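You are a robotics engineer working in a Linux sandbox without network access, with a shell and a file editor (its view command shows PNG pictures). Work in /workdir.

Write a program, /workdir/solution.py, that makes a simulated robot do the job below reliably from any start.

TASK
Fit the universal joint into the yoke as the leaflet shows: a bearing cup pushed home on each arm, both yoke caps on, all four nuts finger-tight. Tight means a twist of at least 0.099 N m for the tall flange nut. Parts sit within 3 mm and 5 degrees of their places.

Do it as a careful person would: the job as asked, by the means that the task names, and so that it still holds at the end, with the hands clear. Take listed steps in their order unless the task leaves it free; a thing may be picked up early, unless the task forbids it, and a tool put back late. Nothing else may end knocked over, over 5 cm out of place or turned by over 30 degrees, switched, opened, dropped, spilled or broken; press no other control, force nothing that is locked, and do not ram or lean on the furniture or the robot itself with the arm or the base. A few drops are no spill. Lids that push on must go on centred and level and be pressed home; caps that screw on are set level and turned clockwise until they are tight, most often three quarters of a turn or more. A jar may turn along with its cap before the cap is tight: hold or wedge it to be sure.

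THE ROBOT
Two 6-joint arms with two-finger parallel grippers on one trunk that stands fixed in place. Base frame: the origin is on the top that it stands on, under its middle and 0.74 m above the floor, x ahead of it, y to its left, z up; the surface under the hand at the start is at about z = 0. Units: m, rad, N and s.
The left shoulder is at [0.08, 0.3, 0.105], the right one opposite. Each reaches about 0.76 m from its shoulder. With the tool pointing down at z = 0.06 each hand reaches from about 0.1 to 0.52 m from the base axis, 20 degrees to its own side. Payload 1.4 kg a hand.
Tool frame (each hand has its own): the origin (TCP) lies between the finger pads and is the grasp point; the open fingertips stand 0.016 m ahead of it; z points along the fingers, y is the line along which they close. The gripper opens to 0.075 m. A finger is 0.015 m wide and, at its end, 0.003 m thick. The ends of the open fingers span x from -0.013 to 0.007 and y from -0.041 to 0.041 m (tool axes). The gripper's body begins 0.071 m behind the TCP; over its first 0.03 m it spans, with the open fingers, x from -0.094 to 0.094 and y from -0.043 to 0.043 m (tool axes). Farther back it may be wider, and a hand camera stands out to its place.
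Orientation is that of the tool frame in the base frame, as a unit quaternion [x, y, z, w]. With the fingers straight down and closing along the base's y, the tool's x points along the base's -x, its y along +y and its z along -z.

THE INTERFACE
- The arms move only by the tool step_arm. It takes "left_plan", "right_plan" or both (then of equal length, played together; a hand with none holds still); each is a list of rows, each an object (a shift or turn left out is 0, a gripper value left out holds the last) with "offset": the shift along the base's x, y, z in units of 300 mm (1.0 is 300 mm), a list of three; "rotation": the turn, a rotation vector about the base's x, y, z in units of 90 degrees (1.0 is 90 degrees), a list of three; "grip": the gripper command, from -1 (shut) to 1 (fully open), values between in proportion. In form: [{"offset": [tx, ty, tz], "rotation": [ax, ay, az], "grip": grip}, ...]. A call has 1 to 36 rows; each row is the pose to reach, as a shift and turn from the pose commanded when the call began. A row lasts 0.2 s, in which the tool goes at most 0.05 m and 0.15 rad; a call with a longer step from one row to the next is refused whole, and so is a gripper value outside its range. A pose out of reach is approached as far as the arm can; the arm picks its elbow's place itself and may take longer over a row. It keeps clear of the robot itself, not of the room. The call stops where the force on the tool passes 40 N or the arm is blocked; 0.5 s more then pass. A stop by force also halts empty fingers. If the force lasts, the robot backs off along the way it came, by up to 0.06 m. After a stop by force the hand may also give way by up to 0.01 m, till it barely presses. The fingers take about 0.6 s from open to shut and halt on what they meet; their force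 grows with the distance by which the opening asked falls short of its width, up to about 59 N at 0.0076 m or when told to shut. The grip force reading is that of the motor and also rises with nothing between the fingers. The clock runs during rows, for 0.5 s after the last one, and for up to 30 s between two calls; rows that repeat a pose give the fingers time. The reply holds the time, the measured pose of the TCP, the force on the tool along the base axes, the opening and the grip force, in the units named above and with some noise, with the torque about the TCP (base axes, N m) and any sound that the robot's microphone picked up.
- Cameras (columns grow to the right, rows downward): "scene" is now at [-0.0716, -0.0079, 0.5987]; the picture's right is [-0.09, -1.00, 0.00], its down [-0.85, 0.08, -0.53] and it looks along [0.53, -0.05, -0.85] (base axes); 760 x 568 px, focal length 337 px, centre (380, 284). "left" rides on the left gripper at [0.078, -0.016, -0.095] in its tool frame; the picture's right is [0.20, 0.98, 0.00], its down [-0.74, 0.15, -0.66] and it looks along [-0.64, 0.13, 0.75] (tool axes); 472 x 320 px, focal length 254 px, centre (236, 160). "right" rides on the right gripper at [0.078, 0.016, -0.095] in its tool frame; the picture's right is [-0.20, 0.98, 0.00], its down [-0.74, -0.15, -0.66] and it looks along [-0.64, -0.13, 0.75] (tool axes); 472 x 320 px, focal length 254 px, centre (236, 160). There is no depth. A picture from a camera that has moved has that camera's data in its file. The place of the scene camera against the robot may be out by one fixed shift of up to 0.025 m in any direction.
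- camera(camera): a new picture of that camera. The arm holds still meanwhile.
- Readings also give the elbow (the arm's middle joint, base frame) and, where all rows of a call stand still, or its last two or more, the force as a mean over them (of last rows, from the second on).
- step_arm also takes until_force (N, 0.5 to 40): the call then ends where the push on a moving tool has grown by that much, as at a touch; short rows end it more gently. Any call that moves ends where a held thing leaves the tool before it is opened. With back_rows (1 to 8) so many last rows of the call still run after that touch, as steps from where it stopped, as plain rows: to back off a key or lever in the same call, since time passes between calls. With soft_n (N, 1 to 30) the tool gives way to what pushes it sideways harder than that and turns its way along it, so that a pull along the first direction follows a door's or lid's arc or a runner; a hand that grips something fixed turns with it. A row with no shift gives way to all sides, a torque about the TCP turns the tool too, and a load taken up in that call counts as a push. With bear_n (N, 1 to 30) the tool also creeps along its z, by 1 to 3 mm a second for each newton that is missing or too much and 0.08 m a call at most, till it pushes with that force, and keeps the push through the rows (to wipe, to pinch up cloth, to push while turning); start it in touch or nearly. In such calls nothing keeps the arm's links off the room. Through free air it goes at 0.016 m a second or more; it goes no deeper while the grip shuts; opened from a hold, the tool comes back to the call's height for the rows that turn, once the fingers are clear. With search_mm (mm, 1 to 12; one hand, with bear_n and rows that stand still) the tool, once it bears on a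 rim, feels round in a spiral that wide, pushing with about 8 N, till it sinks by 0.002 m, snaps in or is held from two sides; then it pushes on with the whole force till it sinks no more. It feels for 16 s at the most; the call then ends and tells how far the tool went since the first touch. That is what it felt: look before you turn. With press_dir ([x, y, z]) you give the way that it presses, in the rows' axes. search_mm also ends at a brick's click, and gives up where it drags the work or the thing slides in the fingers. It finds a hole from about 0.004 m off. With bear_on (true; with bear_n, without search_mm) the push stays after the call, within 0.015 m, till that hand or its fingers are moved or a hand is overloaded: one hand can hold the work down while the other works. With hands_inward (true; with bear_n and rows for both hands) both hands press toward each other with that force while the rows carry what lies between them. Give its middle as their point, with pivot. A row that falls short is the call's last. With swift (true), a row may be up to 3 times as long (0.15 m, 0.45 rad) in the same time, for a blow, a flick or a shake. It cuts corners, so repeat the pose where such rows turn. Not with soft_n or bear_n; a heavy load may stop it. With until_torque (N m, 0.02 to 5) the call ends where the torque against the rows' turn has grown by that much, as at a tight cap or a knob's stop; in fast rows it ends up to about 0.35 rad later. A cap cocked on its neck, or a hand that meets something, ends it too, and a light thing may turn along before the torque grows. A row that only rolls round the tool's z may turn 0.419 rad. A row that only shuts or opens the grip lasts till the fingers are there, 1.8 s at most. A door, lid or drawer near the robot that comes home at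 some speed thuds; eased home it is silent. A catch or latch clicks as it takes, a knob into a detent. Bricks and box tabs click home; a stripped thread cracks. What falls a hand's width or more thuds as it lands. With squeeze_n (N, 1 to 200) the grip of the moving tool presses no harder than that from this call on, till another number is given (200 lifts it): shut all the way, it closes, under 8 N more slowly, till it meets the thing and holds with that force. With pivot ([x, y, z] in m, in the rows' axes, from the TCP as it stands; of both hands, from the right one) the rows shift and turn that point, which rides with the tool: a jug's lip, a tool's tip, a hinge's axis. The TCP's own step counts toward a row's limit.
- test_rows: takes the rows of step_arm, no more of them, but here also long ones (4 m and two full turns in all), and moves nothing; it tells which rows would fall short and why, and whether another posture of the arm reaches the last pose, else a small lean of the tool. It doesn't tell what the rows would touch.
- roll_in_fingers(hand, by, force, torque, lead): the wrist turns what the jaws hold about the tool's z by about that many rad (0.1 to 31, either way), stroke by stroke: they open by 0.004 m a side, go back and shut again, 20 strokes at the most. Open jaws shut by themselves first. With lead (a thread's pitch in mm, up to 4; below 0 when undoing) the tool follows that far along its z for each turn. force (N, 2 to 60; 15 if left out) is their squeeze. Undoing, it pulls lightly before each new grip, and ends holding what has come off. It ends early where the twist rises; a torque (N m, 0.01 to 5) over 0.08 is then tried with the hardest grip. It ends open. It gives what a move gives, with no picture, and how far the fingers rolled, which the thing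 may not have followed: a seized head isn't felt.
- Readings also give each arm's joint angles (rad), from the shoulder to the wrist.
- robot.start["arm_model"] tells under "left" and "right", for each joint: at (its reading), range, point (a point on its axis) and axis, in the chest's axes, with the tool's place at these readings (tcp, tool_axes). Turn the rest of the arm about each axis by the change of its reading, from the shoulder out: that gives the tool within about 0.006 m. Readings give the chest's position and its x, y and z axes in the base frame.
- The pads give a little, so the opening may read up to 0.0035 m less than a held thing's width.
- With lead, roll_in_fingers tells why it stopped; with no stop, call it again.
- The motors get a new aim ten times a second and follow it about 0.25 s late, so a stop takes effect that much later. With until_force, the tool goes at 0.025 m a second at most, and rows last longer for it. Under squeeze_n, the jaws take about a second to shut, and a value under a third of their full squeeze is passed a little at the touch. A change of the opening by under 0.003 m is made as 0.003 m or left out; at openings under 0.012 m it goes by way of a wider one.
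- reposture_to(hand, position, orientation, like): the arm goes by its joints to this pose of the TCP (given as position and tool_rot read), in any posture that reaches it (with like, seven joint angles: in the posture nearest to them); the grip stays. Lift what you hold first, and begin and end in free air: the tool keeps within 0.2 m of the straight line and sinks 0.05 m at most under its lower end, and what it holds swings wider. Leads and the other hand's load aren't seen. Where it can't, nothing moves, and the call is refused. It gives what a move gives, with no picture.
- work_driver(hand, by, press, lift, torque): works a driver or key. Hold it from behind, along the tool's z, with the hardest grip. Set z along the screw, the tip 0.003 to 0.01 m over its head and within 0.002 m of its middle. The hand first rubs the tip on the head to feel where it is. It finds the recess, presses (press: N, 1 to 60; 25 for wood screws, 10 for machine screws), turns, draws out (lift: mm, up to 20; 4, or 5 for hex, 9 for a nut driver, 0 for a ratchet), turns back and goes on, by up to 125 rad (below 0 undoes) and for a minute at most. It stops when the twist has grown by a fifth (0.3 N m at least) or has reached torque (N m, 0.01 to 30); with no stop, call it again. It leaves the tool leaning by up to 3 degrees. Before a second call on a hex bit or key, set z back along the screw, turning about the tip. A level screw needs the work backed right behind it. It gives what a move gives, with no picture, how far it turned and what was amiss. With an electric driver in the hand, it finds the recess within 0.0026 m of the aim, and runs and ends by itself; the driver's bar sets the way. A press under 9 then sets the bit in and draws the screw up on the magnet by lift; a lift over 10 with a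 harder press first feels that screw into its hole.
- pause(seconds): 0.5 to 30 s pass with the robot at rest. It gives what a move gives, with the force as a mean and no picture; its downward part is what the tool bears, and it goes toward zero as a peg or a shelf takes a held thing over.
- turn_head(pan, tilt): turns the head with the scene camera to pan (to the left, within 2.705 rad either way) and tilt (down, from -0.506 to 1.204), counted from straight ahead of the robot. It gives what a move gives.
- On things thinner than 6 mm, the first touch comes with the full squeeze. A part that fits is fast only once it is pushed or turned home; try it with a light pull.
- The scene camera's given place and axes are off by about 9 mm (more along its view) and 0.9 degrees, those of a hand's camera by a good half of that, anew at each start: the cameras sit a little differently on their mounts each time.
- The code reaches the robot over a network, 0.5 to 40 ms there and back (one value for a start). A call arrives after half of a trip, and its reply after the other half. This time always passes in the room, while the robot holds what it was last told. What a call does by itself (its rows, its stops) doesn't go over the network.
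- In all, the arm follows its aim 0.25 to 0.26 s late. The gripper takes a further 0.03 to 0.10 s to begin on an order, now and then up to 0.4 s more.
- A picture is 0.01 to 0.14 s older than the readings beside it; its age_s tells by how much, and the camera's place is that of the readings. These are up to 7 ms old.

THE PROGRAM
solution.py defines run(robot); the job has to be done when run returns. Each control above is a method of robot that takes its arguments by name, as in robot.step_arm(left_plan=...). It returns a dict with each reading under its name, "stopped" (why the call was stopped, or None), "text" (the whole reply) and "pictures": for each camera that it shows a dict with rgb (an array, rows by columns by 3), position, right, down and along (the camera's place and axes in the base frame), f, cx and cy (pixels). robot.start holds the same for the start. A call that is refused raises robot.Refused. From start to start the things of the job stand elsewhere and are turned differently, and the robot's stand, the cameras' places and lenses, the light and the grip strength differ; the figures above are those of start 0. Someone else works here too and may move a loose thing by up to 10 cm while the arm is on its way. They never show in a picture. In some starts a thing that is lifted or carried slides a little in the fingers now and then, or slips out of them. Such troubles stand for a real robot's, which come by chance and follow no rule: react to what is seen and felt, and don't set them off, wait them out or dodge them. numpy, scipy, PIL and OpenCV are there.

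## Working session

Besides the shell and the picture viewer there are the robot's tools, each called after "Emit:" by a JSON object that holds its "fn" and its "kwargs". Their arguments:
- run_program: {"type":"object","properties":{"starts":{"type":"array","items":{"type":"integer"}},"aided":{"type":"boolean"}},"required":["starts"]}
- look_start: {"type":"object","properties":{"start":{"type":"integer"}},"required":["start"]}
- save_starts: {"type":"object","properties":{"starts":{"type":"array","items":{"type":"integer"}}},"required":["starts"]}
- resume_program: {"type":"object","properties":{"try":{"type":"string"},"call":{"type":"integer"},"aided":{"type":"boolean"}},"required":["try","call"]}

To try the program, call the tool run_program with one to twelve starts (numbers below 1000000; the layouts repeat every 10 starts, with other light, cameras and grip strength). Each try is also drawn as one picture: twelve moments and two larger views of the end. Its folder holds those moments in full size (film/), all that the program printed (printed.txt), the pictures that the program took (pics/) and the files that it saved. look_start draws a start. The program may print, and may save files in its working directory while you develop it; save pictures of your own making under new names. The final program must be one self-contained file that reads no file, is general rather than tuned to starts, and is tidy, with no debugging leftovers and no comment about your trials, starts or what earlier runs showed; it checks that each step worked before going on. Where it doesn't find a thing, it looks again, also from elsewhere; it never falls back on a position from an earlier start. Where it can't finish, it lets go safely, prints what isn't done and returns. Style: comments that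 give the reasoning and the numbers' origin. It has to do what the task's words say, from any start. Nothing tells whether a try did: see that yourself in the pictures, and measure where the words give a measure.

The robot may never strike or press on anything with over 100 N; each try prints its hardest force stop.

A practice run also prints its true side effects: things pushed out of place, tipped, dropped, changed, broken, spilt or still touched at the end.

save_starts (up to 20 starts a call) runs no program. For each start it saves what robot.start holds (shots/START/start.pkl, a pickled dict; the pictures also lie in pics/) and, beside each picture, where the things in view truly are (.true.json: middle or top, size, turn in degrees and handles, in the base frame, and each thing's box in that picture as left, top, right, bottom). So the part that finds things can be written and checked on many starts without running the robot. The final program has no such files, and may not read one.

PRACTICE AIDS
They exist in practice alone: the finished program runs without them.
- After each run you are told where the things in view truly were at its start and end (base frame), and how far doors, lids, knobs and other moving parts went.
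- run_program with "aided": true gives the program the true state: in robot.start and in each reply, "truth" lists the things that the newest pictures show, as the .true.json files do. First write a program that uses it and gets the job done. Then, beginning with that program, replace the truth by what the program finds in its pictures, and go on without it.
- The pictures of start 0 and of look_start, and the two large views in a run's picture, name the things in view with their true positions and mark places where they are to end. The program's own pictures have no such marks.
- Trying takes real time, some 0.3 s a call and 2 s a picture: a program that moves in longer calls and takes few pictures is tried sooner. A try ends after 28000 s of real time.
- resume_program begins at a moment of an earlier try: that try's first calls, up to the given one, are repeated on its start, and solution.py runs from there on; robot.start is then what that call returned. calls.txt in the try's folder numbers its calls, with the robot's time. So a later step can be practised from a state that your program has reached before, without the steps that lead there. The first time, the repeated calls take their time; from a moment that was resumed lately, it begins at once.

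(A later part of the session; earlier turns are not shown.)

```bash
cd /workdir; cat src/vision.py src/kinds.py
```

```text
# ---------------------------------------------------------------- pictures

# Tints as (log red/blue, log green/the other two), counted from the bench's green: that takes
# out each camera's colour cast, and being ratios they do not change in a shadow.
TINTS = {"green": (0, 0), "wood": (0.52, -0.13), "yellow": (1.53, 0.32), "blue": (-0.45, -0.13),
         "brown": (0.45, -0.23), "red": (1.45, -0.55), "grey": (0.12, -0.18)}
BALL = unit(np.delete(grid(*[(-1, 0, 1)] * 3), 13, axis=0))     # 26 points of a unit ball


class Match:
    """A shape's pose in a picture, the share of its edges that were found, and how firm the pose is."""

    def __init__(self, place, share, count, firmness):
        self.place, self.share, self.count, self.firmness = place, share, count, firmness


class Picture:
    def __init__(self, shot, bench_tint=None):
        self.smooth = cv2.GaussianBlur(shot["rgb"].astype(np.float32), (0, 0), 0.6)
        self.f, self.centre = shot["f"], np.array([shot["cx"], shot["cy"]]) - 0.5
        self.extent = np.array(self.smooth.shape[1::-1])
        u, _, v = np.linalg.svd(np.array([shot["right"], shot["down"], shot["along"]]).T)
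        self.told = pose(shot["position"], u @ v)
        self.camera = self.told
        self.in_front = []      # (shape, pose in the camera's frame) of the camera's own fingers
        logs = np.log(self.smooth + 4)
        tint = np.dstack([logs[..., 0] - logs[..., 2], logs[..., 1] - (logs[..., 0] + logs[..., 2]) / 2])
        self.light = self.smooth.mean(2)
        bench = (tint[..., 1] > 0.13) & (np.abs(tint[..., 0] + 0.05) < 0.3) & (self.light > 40)
        if bench.mean() > 0.1:
            bench_tint = (np.median(tint[bench], axis=0), float(np.median(self.light[bench])))
        self.bench_tint = bench_tint or (np.array([-0.05, 0.19]), 90.0)
        self.tint = (tint - self.bench_tint[0]).astype(np.float32)
        self.light /= self.bench_tint[1]
        self._maps = {}

    def seen_from(self, camera):
        """The same picture, with nothing known to be in front, as if taken from another pose."""
        other = copy.copy(self)
        other.camera, other.in_front = camera, []
        return other

    def project(self, points):
        q = carry(inverse(self.camera), points)
        return q[..., :2] / np.maximum(q[..., 2:], 0.005) * self.f + self.centre

    def rays(self, pixels):
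        flat = (np.asarray(pixels, float) - self.centre) / self.f
        return np.concatenate([flat, np.ones_like(flat[..., :1])], -1) @ self.camera[:3, :3].T

    def on_level(self, pixels, height):
        """Where the rays through these pixels meet a level plane."""
        rays = self.rays(pixels)
        return self.camera[:3, 3] + rays * (height - self.camera[2, 3]) / np.minimum(rays[..., 2:], -0.02)

    def inside(self, pixels, border=3):
        return ((pixels > border) & (pixels < self.extent - 1 - border)).all(-1)

    def visible(self, points, others=()):
        """Which points are in the picture and behind neither the fingers nor the other things."""
        seen = self.inside(self.project(points)) & (carry(inverse(self.camera), points)[:, 2] > 0.02)
        for shape, place in self.fingers() + list(others):
            back, index = inverse(place), np.flatnonzero(seen)
            seen[index] = ~shape.hides(carry(back, self.camera[:3, 3]), carry(back, points[index]), 0.6 * MM)
        return seen

    def cover(self, solids=(), berth=0.0, balls=()):
        """Which pixels are covered by these (shape, pose), grown by the berth, or by these (centre, radius)."""
        mask, back = np.zeros(self.light.shape, np.uint8), inverse(self.camera)
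        hulls = [carry(place, corners)[:, None] + berth * BALL for shape, place in solids for corners, _ in shape.pieces]
        for hull in hulls + [centre + radius * BALL for centre, radius in balls]:
            hull = hull.reshape(-1, 3)
            if carry(back, hull)[:, 2].max() > 0.02:
                cv2.fillConvexPoly(mask, cv2.convexHull(self.project(hull).round().astype(np.int32)), 1)
        return mask > 0

    def fingers(self):
        return [(shape, self.camera @ T) for shape, T in self.in_front]

    def trace(self, shape, place, others=()):
        """The visible edge points of a shape: weights, places, pixels and normals in the picture."""
        eye = carry(inverse(place), self.camera[:3, 3])
        local = shape.outline(eye)
        index = np.flatnonzero(~shape.hides(eye, local, -0.3 * MM))
        index = index[self.visible(carry(place, local[index]), others)]
        points = carry(place, local[index])
        pixels = self.project(points)
        along = self.project(points + 1e-4 * shape.tangents[index] @ place[:3, :3].T) - pixels
        # Edges that fall on one line of the picture are to count once. Points lie about 2.5 mm apart.
        flat = (pixels * size(eye) / self.f / (2 * MM)).astype(np.float32)
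        crowd = np.exp(-(flat[:, :1] - flat[:, 0]) ** 2 - (flat[:, 1:] - flat[:, 1]) ** 2).sum(1)
        return shape.weights[index] / np.maximum(crowd / 1.5, 1), points, pixels, unit(along[:, ::-1] * [1, -1])

    def nearest_edges(self, pixels, normals, reach):
        """For each point: how far along its normal a colour step lies (pixels), and how clear it is."""
        steps = np.arange(-reach - 1, reach + 1.01, 0.5)
        line = pixels[:, None] + steps[:, None] * normals[:, None]
        side = normals[:, None, ::-1] * [1, -1]
        colours = sum(cv2.remap(self.smooth, (line + k * side).astype(np.float32), None, cv2.INTER_CUBIC,
                                borderMode=cv2.BORDER_REPLICATE) for k in (-1, 0, 1)) / 3
        slope = np.linalg.norm(colours[:, 2:] - colours[:, :-2], axis=2)
        middle, steps = slope[:, 1:-1], steps[2:-2]
        clear = middle / (middle + 6 + 0.08 * colours[:, 2:-2].mean(2))
        peak = (middle > slope[:, :-2]) & (middle >= slope[:, 2:])
        merit = peak * clear * np.exp(-0.5 * (steps / (0.6 * reach)) ** 2)
        rows, k = np.arange(len(pixels)), merit.argmax(1)
        a, b, c = slope[rows, k], slope[rows, k + 1], slope[rows, k + 2]
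        found = merit[rows, k] > 0
        return found * (steps[k] + 0.25 * (a - c) / np.minimum(a - 2 * b + c, -1e-6)), found * clear[rows, k]

    def fit(self, pieces, start, expected, firmness, others=(), reaches=(4, 3, 2, 2)):
        """Move a rigid group of (shape, pose in the group) till its edges lie on the picture's.

        Beside the edges, the expected pose pulls with the given firmness.
        """
        place, seen, share, count = start, np.zeros((6, 6)), 0.0, 0
        for reach in reaches:
            placed = [(shape, place @ T) for shape, T in pieces]
            traces = [self.trace(*one, placed[:k] + placed[k + 1:] + list(others)) for k, one in enumerate(placed)]
            weights, points, pixels, normals = (np.concatenate(column) for column in zip(*traces))
            if len(points) < 12:
                return Match(start, 0.0, 0, np.zeros((6, 6)))
            offsets, clear = self.nearest_edges(pixels, normals, reach)
            q = carry(inverse(self.camera), points)
            push = (np.c_[normals, -(normals * q[:, :2]).sum(1) / q[:, 2]] * self.f / q[:, 2:]) @ self.camera[:3, :3].T
            slopes = np.c_[push, np.cross(points - place[:3, 3], push)]
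            step, pull = np.zeros(6), firmness @ gap(place, expected)
            for _ in range(5):
                left = offsets - slopes @ step
                trust = weights * clear ** 2 / (1 + (left / (0.2 * reach)) ** 2) / (0.25 * reach) ** 2
                seen = slopes.T @ (slopes * trust[:, None])
                step = np.linalg.solve(seen + firmness, slopes.T @ (trust * offsets) + pull)
            place, count = nudged(place, step), len(points)
            share = float(np.average((np.abs(left) < 0.8) & (clear > 0.2), weights=weights))
        return Match(place, share, count, seen)

    def shows_through(self, shape, place, others):
        """The share of the edges behind a part that show all the same: about 0.8 if it isn't there."""
        back, shown = inverse(place), [0.5] * 4
        for k, other in enumerate(others):
            _, points, pixels, normals = self.trace(*other, others[:k] + others[k + 1:])
            behind = shape.hides(carry(back, self.camera[:3, 3]), carry(back, points), -MM)
            if behind.any():
                offsets, clear = self.nearest_edges(pixels[behind], normals[behind], 2)
                shown += list((np.abs(offsets) < 1) & (clear > 0.2))
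        return float(np.mean(shown))

    def like(self, name, slack=1.0):
        """From 1 to 0: how near each pixel's tint is to a named one."""
        a, b = TINTS[name]
        spread = slack * (0.09 + 0.25 * abs(a)), slack * (0.055 + 0.2 * abs(b))
        return np.exp(-0.5 * (((self.tint[..., 0] - a) / spread[0]) ** 2 + ((self.tint[..., 1] - b) / spread[1]) ** 2))

    def map(self, name):
        """From 1 to below 0: how well each pixel suits a colour, or an edge in one of 8 directions."""
        if name not in self._maps:
            if name in range(8):
                gx, gy = (cv2.Sobel(self.smooth, cv2.CV_32F, *d) / 8 for d in ((1, 0), (0, 1)))
                xx, xy, yy = (gx * gx).sum(2), (gx * gy).sum(2), (gy * gy).sum(2)
                slope, angle = np.sqrt(xx + yy), 0.5 * np.arctan2(2 * xy, xx - yy)
                clear = slope / (slope + 6 + 0.08 * self.smooth.mean(2))
                for k in range(8):      # 0.27 is the mean of the eighth power of a cosine
                    aligned = clear * (np.cos(angle - k * math.pi / 8) ** 8 - 0.27)
                    self._maps[k] = cv2.GaussianBlur(aligned.astype(np.float32), (0, 0), 0.8)
                return self._maps[name]
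            if name == "ground":
                value = np.max([self.like(n) for n in ("green", "wood", "blue")], 0) * np.clip(self.light / 0.3, 0, 1)
            elif name == "dark":
                value = np.clip((0.65 - self.light) / 0.25, 0, 1) * self.like("grey", 2.2)
            elif name == "dull":
                value = np.maximum(np.clip((1.2 - self.light) / 0.35, 0, 1) * self.like("grey", 1.5), self.map("dark") + 0.5)
            elif name == "bright":
                value = np.clip((self.light - 0.7) / 0.5, 0, 1) * self.like("grey", 1.6) * (1 - self.like("green"))
            else:
                value = self.like(name)
            self._maps[name] = (value - 0.5).astype(np.float32)
        return self._maps[name]

    def template(self, pieces, place, others=(), alone=False):
        """What the picture should show of a group: (map, pixel, weight), the weights adding up to 1 or 2.

        Alone: bench, board or plate should show all round it.
        """
        placed = [(shape, place @ T) for shape, T in pieces]
        edges, colours, rim = [], [], []
        for k, (shape, T) in enumerate(placed):
            rest = placed[:k] + placed[k + 1:] + list(others)
            weights, points, pixels, normals = self.trace(shape, T, rest)
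            directions = np.round(np.arctan2(normals[:, 1], normals[:, 0]) / (math.pi / 8)).astype(int) % 8
            edges += zip(directions.tolist(), pixels, weights)
            eye = carry(inverse(T), self.camera[:3, 3])
            spots = carry(T, shape.spots)
            seen = ~shape.hides(eye, shape.spots + 0.3 * MM * unit(eye - shape.spots), -0.2 * MM) & self.visible(spots, rest)
            colours += [(name, pixel, 1.0) for name, pixel, ok in zip(shape.spot_colours, self.project(spots), seen) if ok]
            if alone and len(points):
                beside = np.vstack([pixels[::3] + way * 3 * normals[::3] for way in (1, -1)])
                far = self.camera[:3, 3] + unit(self.rays(beside)) * (size(eye) + 0.05)
                free = ~shape.hides(eye, carry(inverse(T), far), 2 * size(eye) / self.f) & self.visible(far, rest)
                rim += [("ground", pixel, 1.0) for pixel in beside[free]]
        if len(edges) < 12:
            return []
        return [(name, pixel, share * weight / sum(entry[2] for entry in group))
                for group, share in ((edges, 1.0), (colours, 0.35), (rim, 0.3)) for name, pixel, weight in group]

    def slide(self, template, radius):
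        """The best score of a template within so many pixels of where it is, and the shift to there."""
        span = 2 * radius + 1
        scores, padded = np.zeros((span, span), np.float32), {}
        for name, pixel, weight in template:
            if name not in padded:
                padded[name] = np.pad(self.map(name), radius)
            x, y = int(pixel[0] + 0.5), int(pixel[1] + 0.5)
            scores += np.float32(weight) * padded[name][y:y + span, x:x + span]
        y, x = np.unravel_index(scores.argmax(), scores.shape)
        return float(scores[y, x]), np.array([x - radius, y - radius])

    def search(self, pieces, places, radius, others=(), alone=False, level=True):
        """Slide a group about each of the places; (score, pose), best first.

        Level: it keeps its height, else its distance from the camera.
        """
        results = []
        for place in places:
            template = self.template(pieces, place, others, alone)
            if template:
                score, shift = self.slide(template, radius)
                middle = np.mean([pixel for _, pixel, _ in template], axis=0)
                if level:
                    moved = np.diff(self.on_level([middle, middle + shift], place[2, 3]), axis=0)[0]
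                else:
                    moved = np.diff(self.rays([middle, middle + shift]), axis=0)[0] * carry(inverse(self.camera), place[:3, 3])[2]
                results.append((score, pose(moved) @ place))
        return sorted(results, key=lambda result: -result[0])


def single(shape):
    return [(shape, np.eye(4))]


# ---------------------------------------------------------------- how the parts lie and are held

SIGHT = np.array([-0.6, 0, 0.8])        # from a hand's camera to its fingertips, in the tool's axes


def hanging(yaw, pitch=0.0):
    """Axes of a tool that points down, its camera looking toward yaw; pitch leans the fingers that way."""
    return turn(yaw * EZ) @ turn(-pitch * EY) @ np.diag([-1.0, 1, -1])


def finger_points(width):
    one = FINGER_SKIN + width / 2 * EY
    return np.vstack([one, one * [1, -1, 1]])


class Grasps:
    """Poses of the tool in a part's frame, the part's width between the pads, and what speaks against each."""

    def __init__(self, entries):
        self.poses, self.widths, self.costs = (np.array(column, float) for column in zip(*entries))

    def tilted(self, angle):
        """The same with the part turned about the line between the pads."""
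        return Grasps(zip([spin(angle * T[:3, 1]) @ T for T in self.poses], self.widths, self.costs))


def pinches(yaw, contacts, pitches=range(0, 360, 10), spots=((0, 12), (3.5, 12.6), (-3.5, 12.6))):
    """Tool poses that put a spot of the pads, 3 to 4 mm inside their edge, on a point of the part."""
    return [pose(np.array(contact) * MM - axes @ (x, 0, z) * MM, axes) for contact in contacts for x, z in spots
            for axes in (hanging(yaw * DEG, pitch * DEG) for pitch in pitches)]


def cup_grasps():
    """The pads touch a cup along a line, which has to be long enough even where the hand is a millimetre off.

    A cup that the camera sees end on shows poorly how it sits in the fingers.
    """
    line = np.outer(np.linspace(1 - CUP_HALF, CUP_HALF - CUP_SEAL, 65), EX) * MM       # a point each 0.2 mm
    for T in pinches(0, [(x, 0, 0) for x in (-6.3, -4.5, -2, 3)]):
        x, _, z = carry(inverse(T), line).T / MM
        covered = 0.2 * np.sum((np.abs(x) < 6) & (z < 14.8))
        if covered > 3.9:
            end_on = abs(T[0, :3] @ SIGHT) > math.cos(22 * DEG)
            yield T, 2 * CUP_RADIUS * MM, 6 / covered - 0.4 + 0.8 * end_on


def cap_grasps():
    """Across the bridge or a leg; or end to end, which leaves the fingers only 4 mm a side to spare.

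    A cap that the camera sees end on, or that is held far from its middle, shows poorly how it sits.
    """
    for x, z, cost in ((0, 6.3, 0.0), (19, 3, 0.15), (-19, 3, 0.15)):
        for T in pinches(0, [(x, 0, z)]):
            yield T, 16 * MM, cost + 1.2 * (T[0, :3] @ SIGHT) ** 8
    for T in pinches(90, [(0, 0, 0)]):
        yield T, 66 * MM, 0.8


def nut_grasps():
    """By two flats, or less well by two corners; 1.5 mm above the middle the tips stay off the flange."""
    for yaw, width, cost in ((0, 13, 0.0), (90, 15, 1.0)):
        for T in pinches(yaw, [(0, 0, 1.5)]):
            yield T, width * MM, cost + 0.3 * (1 + T[2, 2])


def spider_grasps():
    """Only a leaning pad's corner gets down to the hub between two arms. Held by an arm, it may droop."""
    for T in pinches(0, [(30, 0, 0)], spots=[(0, 11)]):
        yield T, 16 * MM, 2.0
    for pitch in (35, 40, 45):
        for T in pinches(45, [(-0.7, -0.7, 3)], [pitch], [(7, 15.8)]):
            yield T, 34 * MM, abs(pitch - 40) / 20


def pushes():
    """Poses of the shut fingers with their tips, and nothing else, against the plane x = 0 from behind."""
    skin = finger_points(0)
    for lean, azimuth, twist in grid((0, 20, 40, 55, 65, 80), range(0, 360, 30), range(0, 360, 30)) * DEG:
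        axes = turn(azimuth * EX) @ hanging(0, math.pi / 2 - lean) @ turn(twist * EZ)
        points = skin @ axes.T
        foremost = points[:, 0] > points[:, 0].max() - 0.5 * MM
        if skin[foremost, 2].min() > 15 * MM:
            yield pose(-points[foremost].mean(0), axes), 0.0, 0.0


class Kind:
    """A kind of part. Each rest is (turn vector in degrees, height in mm, degrees of yaw after which it repeats).

    Put down leaning by one of the tilts, half of what would topple it, it still falls on the face meant.
    """

    def __init__(self, name, shape, area, weight, symmetries, rests, tilts, grasps):
        self.name, self.shape, self.weight = name, shape, weight        # N, from its volume in steel
        self.area = area * MM * MM      # what it covers of the bench
        self.tilts = [0.0] + [sign * tilt * DEG for tilt in tilts for sign in (1, -1)]
        self.symmetries, self.grasps = np.array(symmetries), Grasps(grasps)
        self.rests = [(pose(height * MM * EZ, turn(np.array(vector) * DEG)), period * DEG) for vector, height, period in rests]

    def at_rest(self, place):
        """The rest on the bare bench that is nearest to a pose."""
        options = [(rest, place @ symmetry) for rest, _ in self.rests for symmetry in self.symmetries]
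        rest, place = max(options, key=lambda option: option[0][2, :3] @ option[1][2, :3])
        return lying_at(place[:3, 3] * [1, 1, 0], turn_vector(place[:3, :3] @ rest[:3, :3].T)[2]) @ rest


def turns_about(axis, count):
    return [spin(2 * math.pi * k / count * axis) for k in range(count)]


SPIDERS = Kind("spider", SPIDER, 2800, 2.8, [a @ b for a in turns_about(EZ, 4) for b in turns_about(EX, 2)],
               [((0, 0, 0), 12, 90)], [], spider_grasps())
CUPS = Kind("cup", CUP, 700, 0.5, turns_about(EX, 24),
            [((0, 0, 0), CUP_RADIUS, 360), ((0, -90, 0), CUP_HALF, 15), ((0, 90, 0), CUP_HALF, 15)], [17], cup_grasps())
CAPS = Kind("cap", CAP, 1700, 1.0, turns_about(EZ, 2),
            [((0, 0, 0), CAP_HEIGHT / 2, 180), ((180, 0, 0), CAP_HEIGHT / 2, 180), ((90, 0, 0), 8, 360)], [20], cap_grasps())
NUTS = Kind("nut", NUT, 280, 0.1, turns_about(EZ, 6),
            [((0, 0, 0), NUT_HEIGHT / 2, 60), ((180, 0, 0), NUT_HEIGHT / 2, 60), ((90, 0, 0), 7, 360)], [15, 28], nut_grasps())
KINDS, PUSHES = (SPIDERS, CAPS, CUPS, NUTS), Grasps(pushes())
```

```bash
cd /workdir; cat src/arm.py
```

```text
# ---------------------------------------------------------------- arms

MOVING = [0, 1, 3, 4, 5, 6]     # the third of the seven joints listed is a dummy
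UPRIGHT = np.array([0, 0, 0, 0, math.pi / 2, 0])    # the joints' readings with the arm straight up
LIMIT_BERTH = 0.05              # rad kept from a joint's end: the arm's aim lies about that far off
SPRINGS = np.array([350, 350, 350, 11, 13, 8.0])    # N m a joint gives per rad that it lags
OPENING = 0.075


class Trouble(Exception):
    """A step did not go as planned."""


class DeadEnd(Exception):
    """Trying again would not help."""


def chained(points, axes, angles):
    """How each link of a chain moves when its joints turn by these angles."""
    cross, angles = np.cross(np.eye(3), axes[:, None]), np.asarray(angles)[..., None, None]
    turns = np.eye(3) + np.sin(angles) * cross + (1 - np.cos(angles)) * (cross @ cross)
    moves = np.zeros(turns.shape[:-2] + (4, 4))
    moves[..., :3, :3], moves[..., 3, 3] = turns, 1
    moves[..., :3, 3] = points - (turns @ points[..., None])[..., 0]
    for k in range(1, len(axes)):
        moves[..., k, :, :] = moves[..., k - 1, :, :] @ moves[..., k, :, :]
    return moves


class Chain:
    """An arm's geometry, from the robot's own description. All methods take many postures at once.

    Angles count from the upright arm. That lies in one plane, and its last two axes meet in the wrist.
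    """

    AXES = np.array([EZ, EY, EY, EY, EX, EZ])

    def __init__(self, model, chest):
        points, axes = np.array(model["point"])[MOVING] + chest, unit(np.array(model["axis"])[MOVING])
        moves = chained(points, axes, UPRIGHT - np.array(model["at"])[MOVING])
        self.signs = np.sign(((moves[:, :3, :3] @ axes[..., None])[..., 0] * self.AXES).sum(1))
        self.limits = np.sort(self.angles(np.array(model["range"]).T), axis=0)
        self.limits[0, 2] = 0.35        # at 0.24 rad the arm is straight, and small moves take the elbow far
        self.base = points[0] * [1, 1, 0]
        self.points = (np.array([carry(*pair) for pair in zip(moves, points)]) - self.base) * [1, 0, 1]
        self.points[4:] = self.points[5, 0], 0, self.points[4, 2]
        self.tip = pose((carry(moves[5], np.add(model["tcp"], chest)) - self.base) * [1, 0, 1])

    def angles(self, readings):
        return (np.asarray(readings)[..., MOVING] - UPRIGHT) * self.signs

    def hinges(self, joints):
        """A point of each joint's axis, the axes, and the tool's pose."""
        moves = chained(self.points, self.AXES, joints)
        moves[..., :3, 3] += self.base
        turns = moves[..., :3, :3]
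        return ((turns @ self.points[..., None])[..., 0] + moves[..., :3, 3], (turns @ self.AXES[..., None])[..., 0],
                moves[..., 5, :, :] @ self.tip)

    def tool(self, joints):
        return self.hinges(joints)[2]

    def planar(self):
        """Shoulder, upper arm, forearm and wrist link as complex numbers z + ix: a pitch multiplies them."""
        flat = self.points[1:5, 2] + 1j * self.points[1:5, 0]
        return flat[0], np.diff(flat)

    def levers(self, joints):
        """The moment of a unit weight at the wrist about each joint."""
        outward = (self.planar()[1] * np.exp(1j * np.cumsum(joints[..., 1:4], axis=-1))).imag
        levers = np.zeros(joints.shape)
        levers[..., 1:4] = np.cumsum(outward[..., ::-1], axis=-1)[..., ::-1]
        return levers

    def solve(self, places):
        """Joints for these tool poses, with the elbow up; NaN where the arm is too short."""
        places = np.asarray(places)
        axes = places[..., :3, :3]
        wrist = places[..., :3, 3] + axes @ (self.points[5] - self.tip[:3, 3]) - self.base
        bearing = np.arctan2(wrist[..., 1], wrist[..., 0])
        cos, sin = np.cos(bearing), np.sin(bearing)
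        normal = cos[..., None] * axes[..., 1, :] - sin[..., None] * axes[..., 0, :]    # the plane's, in tool axes
        pitch = np.arctan2(cos * axes[..., 0, 2] + sin * axes[..., 1, 2], axes[..., 2, 2])
        root, (upper, fore, last) = self.planar()
        span = wrist[..., 2] + 1j * np.hypot(wrist[..., 0], wrist[..., 1]) - root - last * np.exp(1j * pitch)
        with np.errstate(invalid="ignore"):
            elbow = np.arccos((abs(span) ** 2 - abs(upper) ** 2 - abs(fore) ** 2) / (2 * abs(upper * fore)))
            elbow -= np.angle(fore / upper)
            shoulder = np.angle(span / (upper + fore * np.exp(1j * elbow)))
            return np.stack([bearing, shoulder, elbow, wrap(pitch - shoulder - elbow),
                             -np.arcsin(normal[..., 2]), np.arctan2(normal[..., 0], normal[..., 1])], -1)


class Link:
    """The robot, and its newest readings."""

    def __init__(self, robot):
        self.robot, self.now = robot, dict(robot.start)

    def do(self, control, **arguments):
        try:
            reply = getattr(self.robot, control)(**arguments)
        except self.robot.Refused as refusal:
            raise Trouble(f"{control} was refused: {refusal}") from None
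        self.now.update(reply)
        return reply


class Hand:
    """One arm with its gripper and camera. Poses in and out are true ones, not the motors' readings."""

    def __init__(self, link, side):
        self.link, self.side = link, side
        self.chain = Chain(link.now["arm_model"][side], np.array(link.now["chest position"]))
        self.told_base = self.chain.base
        self.errors = np.zeros(12)      # each joint's offset, and its sag for each metre of lever
        self.play = np.zeros(6)         # what the last sighting showed beyond that, in the joints
        self.calibrated = False
        self.bench_tint = None
        self.grip, self.aim = 1.0, self.motors
        self.home = self.motors         # where it waits; at the start it stands clear of everything
        picture = Picture(link.now["pictures"][side])
        self.told_mount = inverse(self.read) @ picture.told
        self.mount, self.mount_share = self.told_mount, 0.6
        self.find_fingers(picture)

    def reading(self, name):
        return self.link.now[f"{self.side}_{name}"]

    @property
    def width(self):
        return self.reading("grip_width")

    @property
    def read(self):
        return pose(self.reading("position") + self.chain.base - self.told_base,
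                    Rotation.from_quat(self.reading("tool_rot")).as_matrix())

    @property
    def motors(self):
        """The tool's pose is read more finely than the joints, so the joints are reckoned from it."""
        rough, fine = self.chain.angles(self.reading("joint angles")), self.chain.solve(self.read)
        return fine if np.abs(fine - rough).max() < 0.05 else rough

    def bend(self, joints, errors=None):
        errors = self.errors if errors is None else errors
        return errors[:6] + errors[6:12] * self.chain.levers(joints)

    def from_motors(self, motors):
        return motors + self.bend(motors) + self.play

    def to_motors(self, joints):
        return joints - self.play - self.bend(joints - self.errors[:6])

    @property
    def joints(self):
        return self.from_motors(self.motors)

    @property
    def place(self):
        return self.chain.tool(self.joints)

    def margin(self, joints):
        """How far the motors stay from their limits; far below 0 where there is no posture."""
        with np.errstate(invalid="ignore"):
            motors = self.to_motors(joints)
        room = np.minimum(motors - self.chain.limits[0], self.chain.limits[1] - motors).min(-1)
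        return np.nan_to_num(room, nan=-9.0)

    # ---- seeing

    def fingers(self):
        return [(FINGERS[side], pose(side * self.width / 2 * EY)) for side in (1, -1)]

    def find_fingers(self, picture):
        """The fingers are in every picture: where they show tells how the camera truly sits."""
        picture = picture.seen_from(self.told_mount)
        starts = [pose(self.told_mount[:3, 2] * depth * MM) for depth in range(-12, 13, 4)]
        for _, start in picture.search(self.fingers(), starts, 26, level=False)[:4]:
            match = picture.fit(self.fingers(), start, np.eye(4), belief(4, 0.3), reaches=(6, 4, 3, 2, 2))
            if match.share > self.mount_share:
                self.mount, self.mount_share = inverse(match.place) @ self.told_mount, match.share

    def look(self, mend_mount=False):
        picture = Picture(self.link.do("camera", camera=self.side)["pictures"][self.side], self.bench_tint)
        if mend_mount:
            self.find_fingers(picture)
        self.bench_tint = picture.bench_tint
        picture.motors, picture.tool = self.motors, self.place
        picture.camera = picture.tool @ self.mount
        picture.in_front = [(shape, inverse(self.mount) @ T) for shape, T in self.fingers()]
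        return picture

    def calibrate(self, target, sightings, known=None):
        """Fit the joints' errors and the base's place to sightings of a known pose.

        Each sighting is (motors, that pose in the camera's frame). Gives how far each is then off.
        A hand that is known already tells where the trunk stands.
        """
        motors, seen = (np.array(column) for column in zip(*sightings))
        self.chain.base = self.told_base + (known.chain.base - known.told_base if known else 0)
        # Offsets of a few degrees, sag of about one, a camera known to a millimetre, and the
        # scene camera's error, which all places on the bench have in common.
        spreads = np.r_[np.full(12, 3 * DEG), np.full(3, 0.7 * MM), np.full(3, 0.3 * DEG), np.full(2, 0.003 if known else 0.015)]

        def misses(scaled):
            x = scaled * spreads
            places = self.chain.tool(motors + self.bend(motors, x)) @ nudged(self.mount, x[12:18]) @ seen
            shifts = places[:, :3, 3] + np.r_[x[18:], 0] - target[:3, 3]
            turns = turn_vector(places[:, :3, :3] @ target[:3, :3].T)
            return np.r_[shifts.ravel() / (0.6 * MM), turns.ravel() / (0.3 * DEG), scaled]

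        fitted = least_squares(misses, np.zeros(20), loss="soft_l1", f_scale=2)
        x = fitted.x * spreads
        self.errors, self.play, self.chain.base = x[:12], np.zeros(6), self.chain.base + np.r_[x[18:], 0]
        return np.linalg.norm(fitted.fun[:3 * len(motors)].reshape(-1, 3), axis=1) * 0.6 * MM

    def correct(self, picture, true, seen):
        """A fixed thing at its true pose showed as if at another: the hand is off by the difference."""
        shift = true @ inverse(seen)
        picture.tool, picture.camera = shift @ picture.tool, shift @ picture.camera
        joints = self.chain.solve(picture.tool)
        if np.isfinite(joints).all():
            self.play = joints - picture.motors - self.bend(picture.motors)

    # ---- its own room

    def body(self, width):
        """The gripper, the wrist and the camera as balls in the tool's frame: x, y, z, radius."""
        camera, stalk = self.mount[:3, 3] - 0.009 * self.mount[:3, 2], np.array([-0.014, 0, -0.125])
        groups = [(grid((-82, -44, -4), (-31, 0, 31), [-70]) * MM, 14),
                  (grid((-62, -30, -2), np.array([-1, 1]) * (width / 2 / MM + 14), [-60]) * MM, 13),
                  (grid([-44], [0], (-100, -135, -170, -205)) * MM, 36),
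                  (np.linspace(stalk, camera, 4)[1:3], 11), ([camera], 20)]
        return np.vstack([np.c_[points, np.full(len(points), radius * MM)] for points, radius in groups])

    def balls(self, joints, width=OPENING):
        """For each posture the centres of the hand's balls, then 4 of the forearm, then 4 of the upper arm; and radii."""
        points, _, tools = self.chain.hinges(np.reshape(joints, (-1, 6)))
        body = self.body(width)
        links = [points[:, k] + share * (points[:, k + 1] - points[:, k]) for k in (2, 1) for share in (0.4, 0.6, 0.8, 1)]
        return np.concatenate([carry_each(tools, body[:, :3]), np.stack(links, 1)], 1), np.r_[body[:, 3], np.full(8, 0.045)]

    # ---- moving

    def aimed(self, pressing=True):
        return self.from_motors(self.aim) if pressing else self.joints

    def run(self, path, width=None, pressing=False, **options):
        """Send rows through these postures; gives why the move ended early, or None.

        Rows count from the arm's own aim, which lies a little off where it stands. In free air that
        lag is kept, so each move takes out the miss of the one before. While pressing it must not
        add up, so then the rows count from the posture that was last aimed at.
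        """
        if width is not None:
            self.grip = float(np.clip(2 * width / OPENING - 1, -1, 1))
        stations = [self.aim if pressing else self.motors]
        for motors in self.to_motors(np.array(path)):       # a row may go 0.05 m and 0.15 rad at most
            step = gap(*self.chain.tool([stations[-1], motors]))
            turning = max(size(step[3:]), abs(motors[5] - stations[-1][5]))
            count = 1 + int(max(size(step[:3]) / 0.044, turning / (0.4 if options.get("swift") else 0.14)))
            stations += list(np.linspace(stations[-1], motors, count + 1)[1:])
        for first in range(0, len(stations) - 1, 36):
            here, *places = self.chain.tool(stations[first:first + 37])
            rows = [{"offset": (step[:3] / 0.3).tolist(), "rotation": (step[3:] / (math.pi / 2)).tolist(),
                     "grip": self.grip} for step in (gap(here, there).round(7) for there in places)]
            reply = self.link.do("step_arm", **{self.side + "_plan": rows}, **options)
            ending = reply["stopped"] or ("out of reach" if "out of reach" in reply["text"] else None)
            if ending:
                self.aim = self.motors
                return ending
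        self.aim = stations[-1]
        return None

    def glide(self, *places, pace=0.012, rest=2, pressing=False, **options):
        """Go on straight lines through the poses, so far in a row, and rest for some rows."""
        poses, last = [], self.chain.tool(self.aimed(pressing))
        for place in places:
            step = gap(last, place)
            count = max(1, math.ceil(size(step[:3]) / pace), math.ceil(size(step[3:]) / 0.135))
            poses += [nudged(last, step * (k + 1) / count) for k in range(count)]
            last = place
        path = self.chain.solve(poses)
        if self.margin(path).min() < -0.02:
            raise Trouble("a straight move is out of reach")
        return self.run(list(path) + [path[-1]] * rest, pressing=pressing, **options)

    def open_to(self, width, **options):
        return self.run([self.aimed()], width, pressing=True, **options)

    def press(self, place, force, sway=np.zeros((2, 3)), pressing=True):
        """Go to a pose and press with the fingertips: aim beyond it by what each joint's spring needs for its share.

        On the way the hand goes round an ellipse with the two half-axes of sway, which swells and dies away.
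        """
        joints = self.chain.solve(place)
        if self.margin(joints) < -0.02:
            return "out of reach"
        points, axes, _ = self.chain.hinges(joints)
        aim = joints + np.cross(axes, carry(place, FINGER_SKIN[0] * EZ) - points) @ force / SPRINGS
        shares = np.linspace(0, 1, 21 if sway.any() else 6)[1:, None]
        offsets = np.c_[np.sin(5 * math.pi * shares), np.cos(5 * math.pi * shares)] @ sway * np.clip(5 * (1 - shares), 0, 1)
        swaying = np.nan_to_num(self.chain.solve([pose(offset) @ place for offset in offsets]) - joints)
        start = self.aimed(pressing)
        return self.run(list(start + np.minimum(1.3 * shares, 1) * (aim - start) + swaying) + [aim], pressing=pressing)
```

```bash
cd /workdir; cat src/bench.py
```

```text
# ---------------------------------------------------------------- the bench

CELL = 0.004
MAP_CORNER, MAP_CELLS = np.array([-0.5, -1.0]), (350, 500)      # all that the arms can reach
UNSEEN, GREEN, WOOD, PLATE, DARK, LIGHT = range(6)              # the last two: something lies there
AXIS = pose(AXIS_HEIGHT * MM * EZ)


def opened(mask, pixels):
    """The mask without what is narrower than so many pixels."""
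    return cv2.morphologyEx(mask.astype(np.uint8), cv2.MORPH_OPEN, np.ones((pixels, pixels), np.uint8)) > 0


def grown(mask, pixels):
    return cv2.dilate(mask.astype(np.uint8), np.ones((2 * pixels + 1,) * 2, np.uint8)) > 0


def distance_from(mask):
    """Each cell's distance from the marked ones, below 0 among them."""
    outside, inside = (cv2.distanceTransform(m.astype(np.uint8), cv2.DIST_L2, 5) for m in (~mask, mask))
    return np.clip(outside - inside, -500, 500) * CELL


def nearest_value(values, known):
    """For each cell, the value of the nearest known one."""
    return values[tuple(ndimage.distance_transform_edt(~known, return_distances=False, return_indices=True))]


def column_distance(beside, above):
    return np.hypot(np.maximum(beside, 0), np.maximum(above, 0)) + np.minimum(np.maximum(beside, above), 0)


def settled(place, before):
    """A part that has slid and turned on the bench to about this place has kept its height and its tilt."""
    step = gap(before, place)
    return nudged(before, step * [1, 1, 0, 0, 0, 1])


class Thing:
    def __init__(self, kind, place):
        self.kind, self.place = kind, place


class Bench:
    """What stands and lies round the robot, as the pictures have shown it.

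    All places count from the yoke as the scene camera first showed it; each hand is tied to that.
    """

    def __init__(self, yoke):
        self.yoke, self.leaflet = yoke, []
        self.fitted, self.loose = [], []        # things in the yoke, and those that were seen from close by
        self.firm = []                          # fitted things that have no play left: they are marks, like the yoke
        self.cells = np.dstack([*(np.indices(MAP_CELLS) * CELL + MAP_CORNER[:, None, None]),
                                np.full(MAP_CELLS, BOARD_TOP * MM)])
        self.labels = np.full(MAP_CELLS, UNSEEN, np.uint8)
        self.top, self.walls = np.ones(MAP_CELLS, bool), np.zeros(MAP_CELLS, bool)
        self.layers = []

    def index(self, points):
        return tuple(np.clip(((points[..., :2] - MAP_CORNER) / CELL + 0.5).astype(int), 0, np.array(MAP_CELLS) - 1).T)

    def near(self, point, radius):
        return np.linalg.norm(self.cells[..., :2] - point[:2], axis=-1) < radius

    def assembly(self, without=None):
        return [(YOKE, self.yoke)] + [(thing.kind.shape, thing.place) for thing in self.fitted if thing is not without]

    def sample(self, picture, image):
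        """An image's value at each cell; 0 where the cell is out of view or seen too flatly."""
        offsets = self.cells - picture.camera[:3, 3]
        values = cv2.remap(image.astype(np.uint8), picture.project(self.cells).astype(np.float32), None, cv2.INTER_NEAREST)
        return values * (np.linalg.norm(offsets, axis=-1) < -2.6 * offsets[..., 2]) * (offsets @ picture.camera[:3, 2] > 0.02)

    # ---- tall things

    def gather(self, pictures, test, hidden, robot):
        """For each cell: 1 where a test of its pixel holds, -1 where it does not, 0 where no picture shows it."""
        found = np.zeros(MAP_CELLS, np.uint8)
        for picture in pictures:
            values = self.sample(picture, (1 + test(picture)) * ~picture.cover(hidden, 0.012, robot))
            found = np.where(found > 0, found, values)
        return np.array([0, -1, 1], np.float32)[found]

    def find_leaflet(self, pictures, robot):
        """Its foot is a straight edge, 420 mm long, that faces the yoke and has bench past both ends."""
        bare = self.gather(pictures, lambda picture: picture.map("ground") > -0.2, self.assembly(), robot)
        around, best = self.cells[..., :2] - self.yoke[:2, 3], 0.5
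        away, window = np.linalg.norm(around, axis=-1), np.dstack(np.indices((131, 131)) - 65) * CELL / MM
        for yaw in np.arange(-180, 0, 2) * DEG:
            u, v = np.moveaxis(window @ turn(yaw * EZ)[:2, :2], 2, 0)
            zones = [(abs(u) < 205) & (abs(v - 14) < 12), (abs(u) < 205) & (abs(v + 14) < 12),
                     (abs(abs(u) - 228) < 14) & (abs(v - 10) < 8)]
            kernel = sum(share * zone / zone.sum() for share, zone in zip((-0.4, 0.3, 0.3), zones))
            scores = cv2.filter2D(bare, -1, kernel) * (away < 0.42) * (around @ turn(yaw * EZ)[:2, 1] > 0.7 * away)
            if scores.max() > best:
                best, foot = scores.max(), self.cells[np.unravel_index(scores.argmax(), MAP_CELLS)] * [1, 1, 0]
                self.leaflet = [(LEAFLET, lying_at(foot, yaw) @ pose(-LEAFLET.corners[:, 1].min() * EY))]

    def find_walls(self, pictures, robot):
        """Whatever else is wide and pale is taken to be tall. The floor is browner than the walls."""
        def is_pale(picture):
            tint = cv2.blur(picture.tint, (7, 7))
            return (np.abs(tint[..., 0] - 0.08) < 0.115) & (tint[..., 1] < -0.12) & (picture.light > 0.45)

        green = opened(self.gather(pictures, lambda picture: picture.like("green") > 0.5, self.leaflet, robot) > 0, 8)
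        outline = cv2.convexHull(cv2.findNonZero(green.astype(np.uint8)))
        self.top = cv2.fillConvexPoly(np.zeros(MAP_CELLS, np.uint8), outline, 1) > 0
        pale = self.gather(pictures, is_pale, self.assembly() + self.leaflet, robot)
        beyond = nearest_value(pale, (pale != 0) & ~grown(self.top, 5)) > 0
        self.walls = opened(np.where(self.top, pale > 0, beyond), 16)
        self.refresh()

    # ---- low things

    def chart(self, picture):
        """Enter what a picture shows: bare bench, and blobs small enough to be a part."""
        grounds = np.array([picture.like("green", 1.3), picture.like("wood"), picture.like("blue")])
        labels = (GREEN + grounds.argmax(0)).astype(np.uint8)
        # Bright metal mirrors the colour it lies on, but it stands out from the light around it.
        pixels_a_mm = picture.f * MM / picture.camera[2, 3]
        usual = cv2.medianBlur(np.clip(picture.light * 80, 0, 255).astype(np.uint8), 2 * int(20 * pixels_a_mm) + 1) / 80
        odd = (grounds.max(0) < 0.3) | (picture.light < 0.3) | (np.abs(picture.light - usual) > 0.3 * usual + 0.05)
        stroke = max(2, int(2.5 * pixels_a_mm))
        odd = ~opened(~opened(odd, 2), stroke)
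        upper = Shape()
        upper.pieces = YOKE.pieces[1:]      # a part may lie on the plate
        hidden = picture.cover([(upper, self.yoke)] + self.assembly()[1:], 0.002) | picture.cover(self.leaflet, 0.006)
        known = picture.cover([(thing.kind.shape, thing.place) for thing in self.loose], 0.006)
        cut = picture.cover(picture.fingers(), 0.002)
        cut[:2], cut[-2:], cut[:, :2], cut[:, -2:] = True, True, True, True
        count, blobs, boxes, middles = cv2.connectedComponentsWithStats(
            opened(odd & ~hidden & ~known & ~cut, stroke + 1).astype(np.uint8))
        depths = carry(inverse(picture.camera), picture.on_level(middles, 0.008))[:, 2]
        unsure = boxes[:, 2:4].max(1) * depths / picture.f > 0.11      # the spider is the widest part, 77 mm
        unsure[blobs[grown(cut, 2)]], unsure[0] = True, False
        labels[blobs > 0] = np.where(picture.light < 0.75, DARK, LIGHT)[blobs > 0]
        labels[hidden | known | cut | grown(unsure[blobs], stroke)] = UNSEEN
        seen = self.sample(picture, labels)
        self.labels = np.where(seen > 0, seen, self.labels)
        self.refresh()

    def clear_round(self, thing):
        """From now on the thing's own shape stands for it, and for its blob."""
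        close = self.near(thing.place[:3, 3], thing.kind.shape.reach + 0.03)
        close[close] = thing.kind.shape.distance(carry(inverse(thing.place), self.cells[close])) < 0.02
        self.labels[close] = nearest_value(self.labels, np.isin(self.labels, (GREEN, WOOD, PLATE)))[close]
        self.refresh()

    def enter(self, thing):
        self.loose = [other for other in self.loose if size((other.place - thing.place)[:3, 3]) > 0.012] + [thing]
        self.clear_round(thing)

    def forget(self, point, radius):
        """What lies there is no longer known; the board is taken to be where it was."""
        self.labels[self.near(point, radius) & (self.labels != WOOD)] = UNSEEN
        self.refresh()

    def hiding_places(self):
        """Points of the bench that no picture has shown, and that nothing is known to stand on."""
        points = self.cells[::4, ::4][(opened(self.labels == UNSEEN, 4) & self.top & ~self.walls)[::4, ::4]]
        for shape, place in self.assembly() + self.leaflet:
            points = points[shape.distance(carry(inverse(place), points + 0.004 * EZ)) > 0.006]
        return points

    def refresh(self):
        """Distances from the walls, from the board, and from where a part does or may lie (27 mm at most)."""
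        low = opened(self.labels == UNSEEN, 3) | (self.labels >= DARK)
        self.layers = [(distance_from(self.walls) - 0.015, 9.0), (distance_from(low), 0.027),
                       (distance_from(opened(self.labels == WOOD, 4)), BOARD_TOP * MM)]

    def footing(self, picture, shape, place):
        """A part's pose moved along the line of sight to the height of what shows round its foot."""
        ray, lowest = (place - picture.camera)[:3, 3], carry(place, shape.corners)[:, 2].min()
        moved = {top: pose(ray * (top * MM - lowest) / ray[2]) @ place for top in (0, BOARD_TOP, PLATE_TOP)}
        if (np.abs((inverse(self.yoke) @ moved[PLATE_TOP])[:2, 3]) < YOKE.pieces[0][0].max(0)[:2] + MM).all():
            return moved[PLATE_TOP]
        ring = circle([*moved[BOARD_TOP][:2, 3], BOARD_TOP * MM], EZ, shape.reach + MM, 48)
        x, y = picture.project(ring[picture.visible(ring, self.assembly() + [(shape, moved[BOARD_TOP])])]).astype(int).T
        return moved[BOARD_TOP if picture.like("wood")[y, x].sum() > picture.like("green")[y, x].sum() else 0]

    def glimpses(self, kind):
        """Each blob's middle, and how unlike that kind of part it is."""
        count, blobs = cv2.connectedComponents(grown((self.labels >= DARK) & self.top, 1).astype(np.uint8))
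        for k in range(1, count):
            cells = (blobs == k) & (self.labels >= DARK)
            if cells.sum() >= 4:
                light = np.mean(self.labels[cells] == LIGHT)
                shade = light if kind is CAPS else max(0.0, 1 - 4 * light)
                yield self.cells[cells].mean(0), abs(math.log(cells.sum() * CELL ** 2 / kind.area)) + 1.5 * shade

    def locate(self, picture, kind, place, radius, tilts=(), spread=20, tries=1):
        """The merit and the match of a loose part that shows within so many metres of a pose.

        Along the line of sight it may be off by the spread (mm). With a merit above 1 the part is there.
        A large part counts for more, as its edges are less likely to fit by chance.
        """
        pieces, others, ray = single(kind.shape), self.assembly(), (place - picture.camera)[:3, 3]
        turns = [angle * DEG * EZ for angle in (-4, 0, 4)] + list(tilts)
        places = [nudged(place, np.r_[unit(ray) * depth * MM, vector]) for depth in (-4, 0, 4) for vector in turns]
        firmness, results = belief([spread, spread, 2.5], [10, 10, 5] if len(tilts) else [0.7, 0.7, 5]), [(0.0, None)]
        for _, start in picture.search(pieces, places, 2 + int(radius * picture.f / size(ray)), others, alone=True)[:tries]:
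            match = picture.fit(pieces, start, pose(place[:3, 3], start[:3, :3]), firmness, others)
            score = picture.slide(picture.template(pieces, match.place, others, alone=True), 0)[0]
            if match.count > 30:
                results.append((match.share + score + 0.11 * math.log(kind.area / NUTS.area), match))
        return max(results, key=lambda result: result[0])

    def identify(self, picture, point):
        """The part that a close picture shows at about this point, or None. It may lean on something."""
        pixel, guesses = picture.project(point), []
        radius = int(0.022 * picture.f / size(point - picture.camera[:3, 3]))
        for kind in KINDS:
            found = []
            for rest, period in kind.rests:
                foot = picture.on_level(pixel, rest[2, 3] + 0.004) - rest[2, 3] * EZ     # between bench and board
                places = [lying_at(foot, yaw) @ rest for yaw in np.arange(0, period, 10 * DEG)]
                found += picture.search(single(kind.shape), places, radius, self.assembly(), alone=True)[:2]
            for _, start in sorted(found, key=lambda entry: -entry[0])[:4]:
                start = self.footing(picture, kind.shape, start)
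                merit, match = self.locate(picture, kind, start, 0.003)
                if match:       # a part that is half hidden, or a lying nut, is a few lines that many things have
                    merit -= 0.5 * np.mean(~picture.visible(carry(start, kind.shape.corners), self.assembly()))
                    merit -= 0.15 * (kind is NUTS and abs(start[2, 2]) < 0.5)
                    guesses.append((merit, kind, settled(match.place, start)))
        merit, kind, place = max(guesses, key=lambda guess: guess[0], default=(0, None, None))
        if 0.6 < merit < 1.25:
            tilts = np.vstack([circle((0, 0, 0), EZ, angle * DEG, 8) for angle in (20, 40)])
            leaning, match = self.locate(picture, kind, place, 0.006, tilts)
            if leaning > max(merit, 1) + 0.2:
                merit, place = leaning, self.footing(picture, kind.shape, match.place)
        return Thing(kind, place) if merit > 1 else None

    def sight(self, picture, expected, carried=(), rough=False):
        """The yoke as a hand's picture shows it. The hand is off by a few mm; if rough, by up to 6 degrees and 20 mm."""
        pieces = single(YOKE) + [(thing.kind.shape, inverse(self.yoke) @ thing.place) for thing in self.firm]
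        others = [(thing.kind.shape, thing.place) for thing in self.fitted if thing not in self.firm] + list(carried)
        depths, angles, pixels, firmness, reaches = (((-20, -10, 0, 10, 20), (-6, 0, 6), 70, belief(20, 4), (10, 8, 6, 4, 3, 2, 2))
                                                     if rough else ((-4, 0, 4), (0,), 16, belief(3, 0.5), (3, 3, 2, 2)))
        places = [pose(picture.camera[:3, 2] * depth * MM) @ expected @ spin(angle * DEG * EZ) for depth in depths for angle in angles]
        starts = [start for _, start in picture.search(pieces, places, pixels, others, level=False)[:3 if rough else 2]]
        return max((picture.fit(pieces, start, expected, firmness, others, reaches) for start in starts or [expected]),
                   key=lambda match: match.share)

    # ---- room

    def distance(self, points, without=None):
        """How far each point is from the bench and from all on it. What is known less well counts as nearer."""
        room, cells = points[:, 2].copy(), self.index(points)
        for beside, top in self.layers:
            room = np.minimum(room, column_distance(beside[cells], points[:, 2] - top))
        solids = [(*solid, 0.0) for solid in self.assembly(without)] + [(*solid, 0.008) for solid in self.leaflet]
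        for thing in self.loose:
            if thing is not without:
                solids.append((thing.kind.shape, thing.place, 0.002))
            if thing.kind is CUPS and thing.place[2, 3] > 0.019:
                solids.append((CRADLE, lying_at(thing.place[:3, 3], heading(thing.place[:3, 0])), 0.0))
        for shape, place, doubt in solids:
            near = np.flatnonzero(np.linalg.norm(points - place[:3, 3], axis=1) - shape.reach - doubt < np.minimum(room, 0.09))
            room[near] = np.minimum(room[near], shape.distance(carry(inverse(place), points[near])) - doubt)
        return room


def find_yoke(picture):
    """The best match of the yoke round any yellow blob (its rest for the spider), or None."""
    _, _, boxes, middles = cv2.connectedComponentsWithStats((picture.like("yellow", 1.3) > 0.4).astype(np.uint8))
    found = []
    for middle in middles[1:][boxes[1:, 4] > 30]:
        point = picture.on_level(middle, (AXIS_HEIGHT - 12) * MM) * [1, 1, 0]
        if size(point) < 0.6:
            found += picture.search(single(YOKE), [lying_at(point, yaw * DEG) for yaw in range(-180, 0, 6)], 8)[:1]
    score, start = max(found, key=lambda entry: entry[0], default=(0, None))
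    if score < 0.12:
        return None
    return picture.fit(single(YOKE), start, start, belief([20, 20, 15], [0.5, 0.5, 10]), reaches=(4, 3, 3, 2, 2)).place
```

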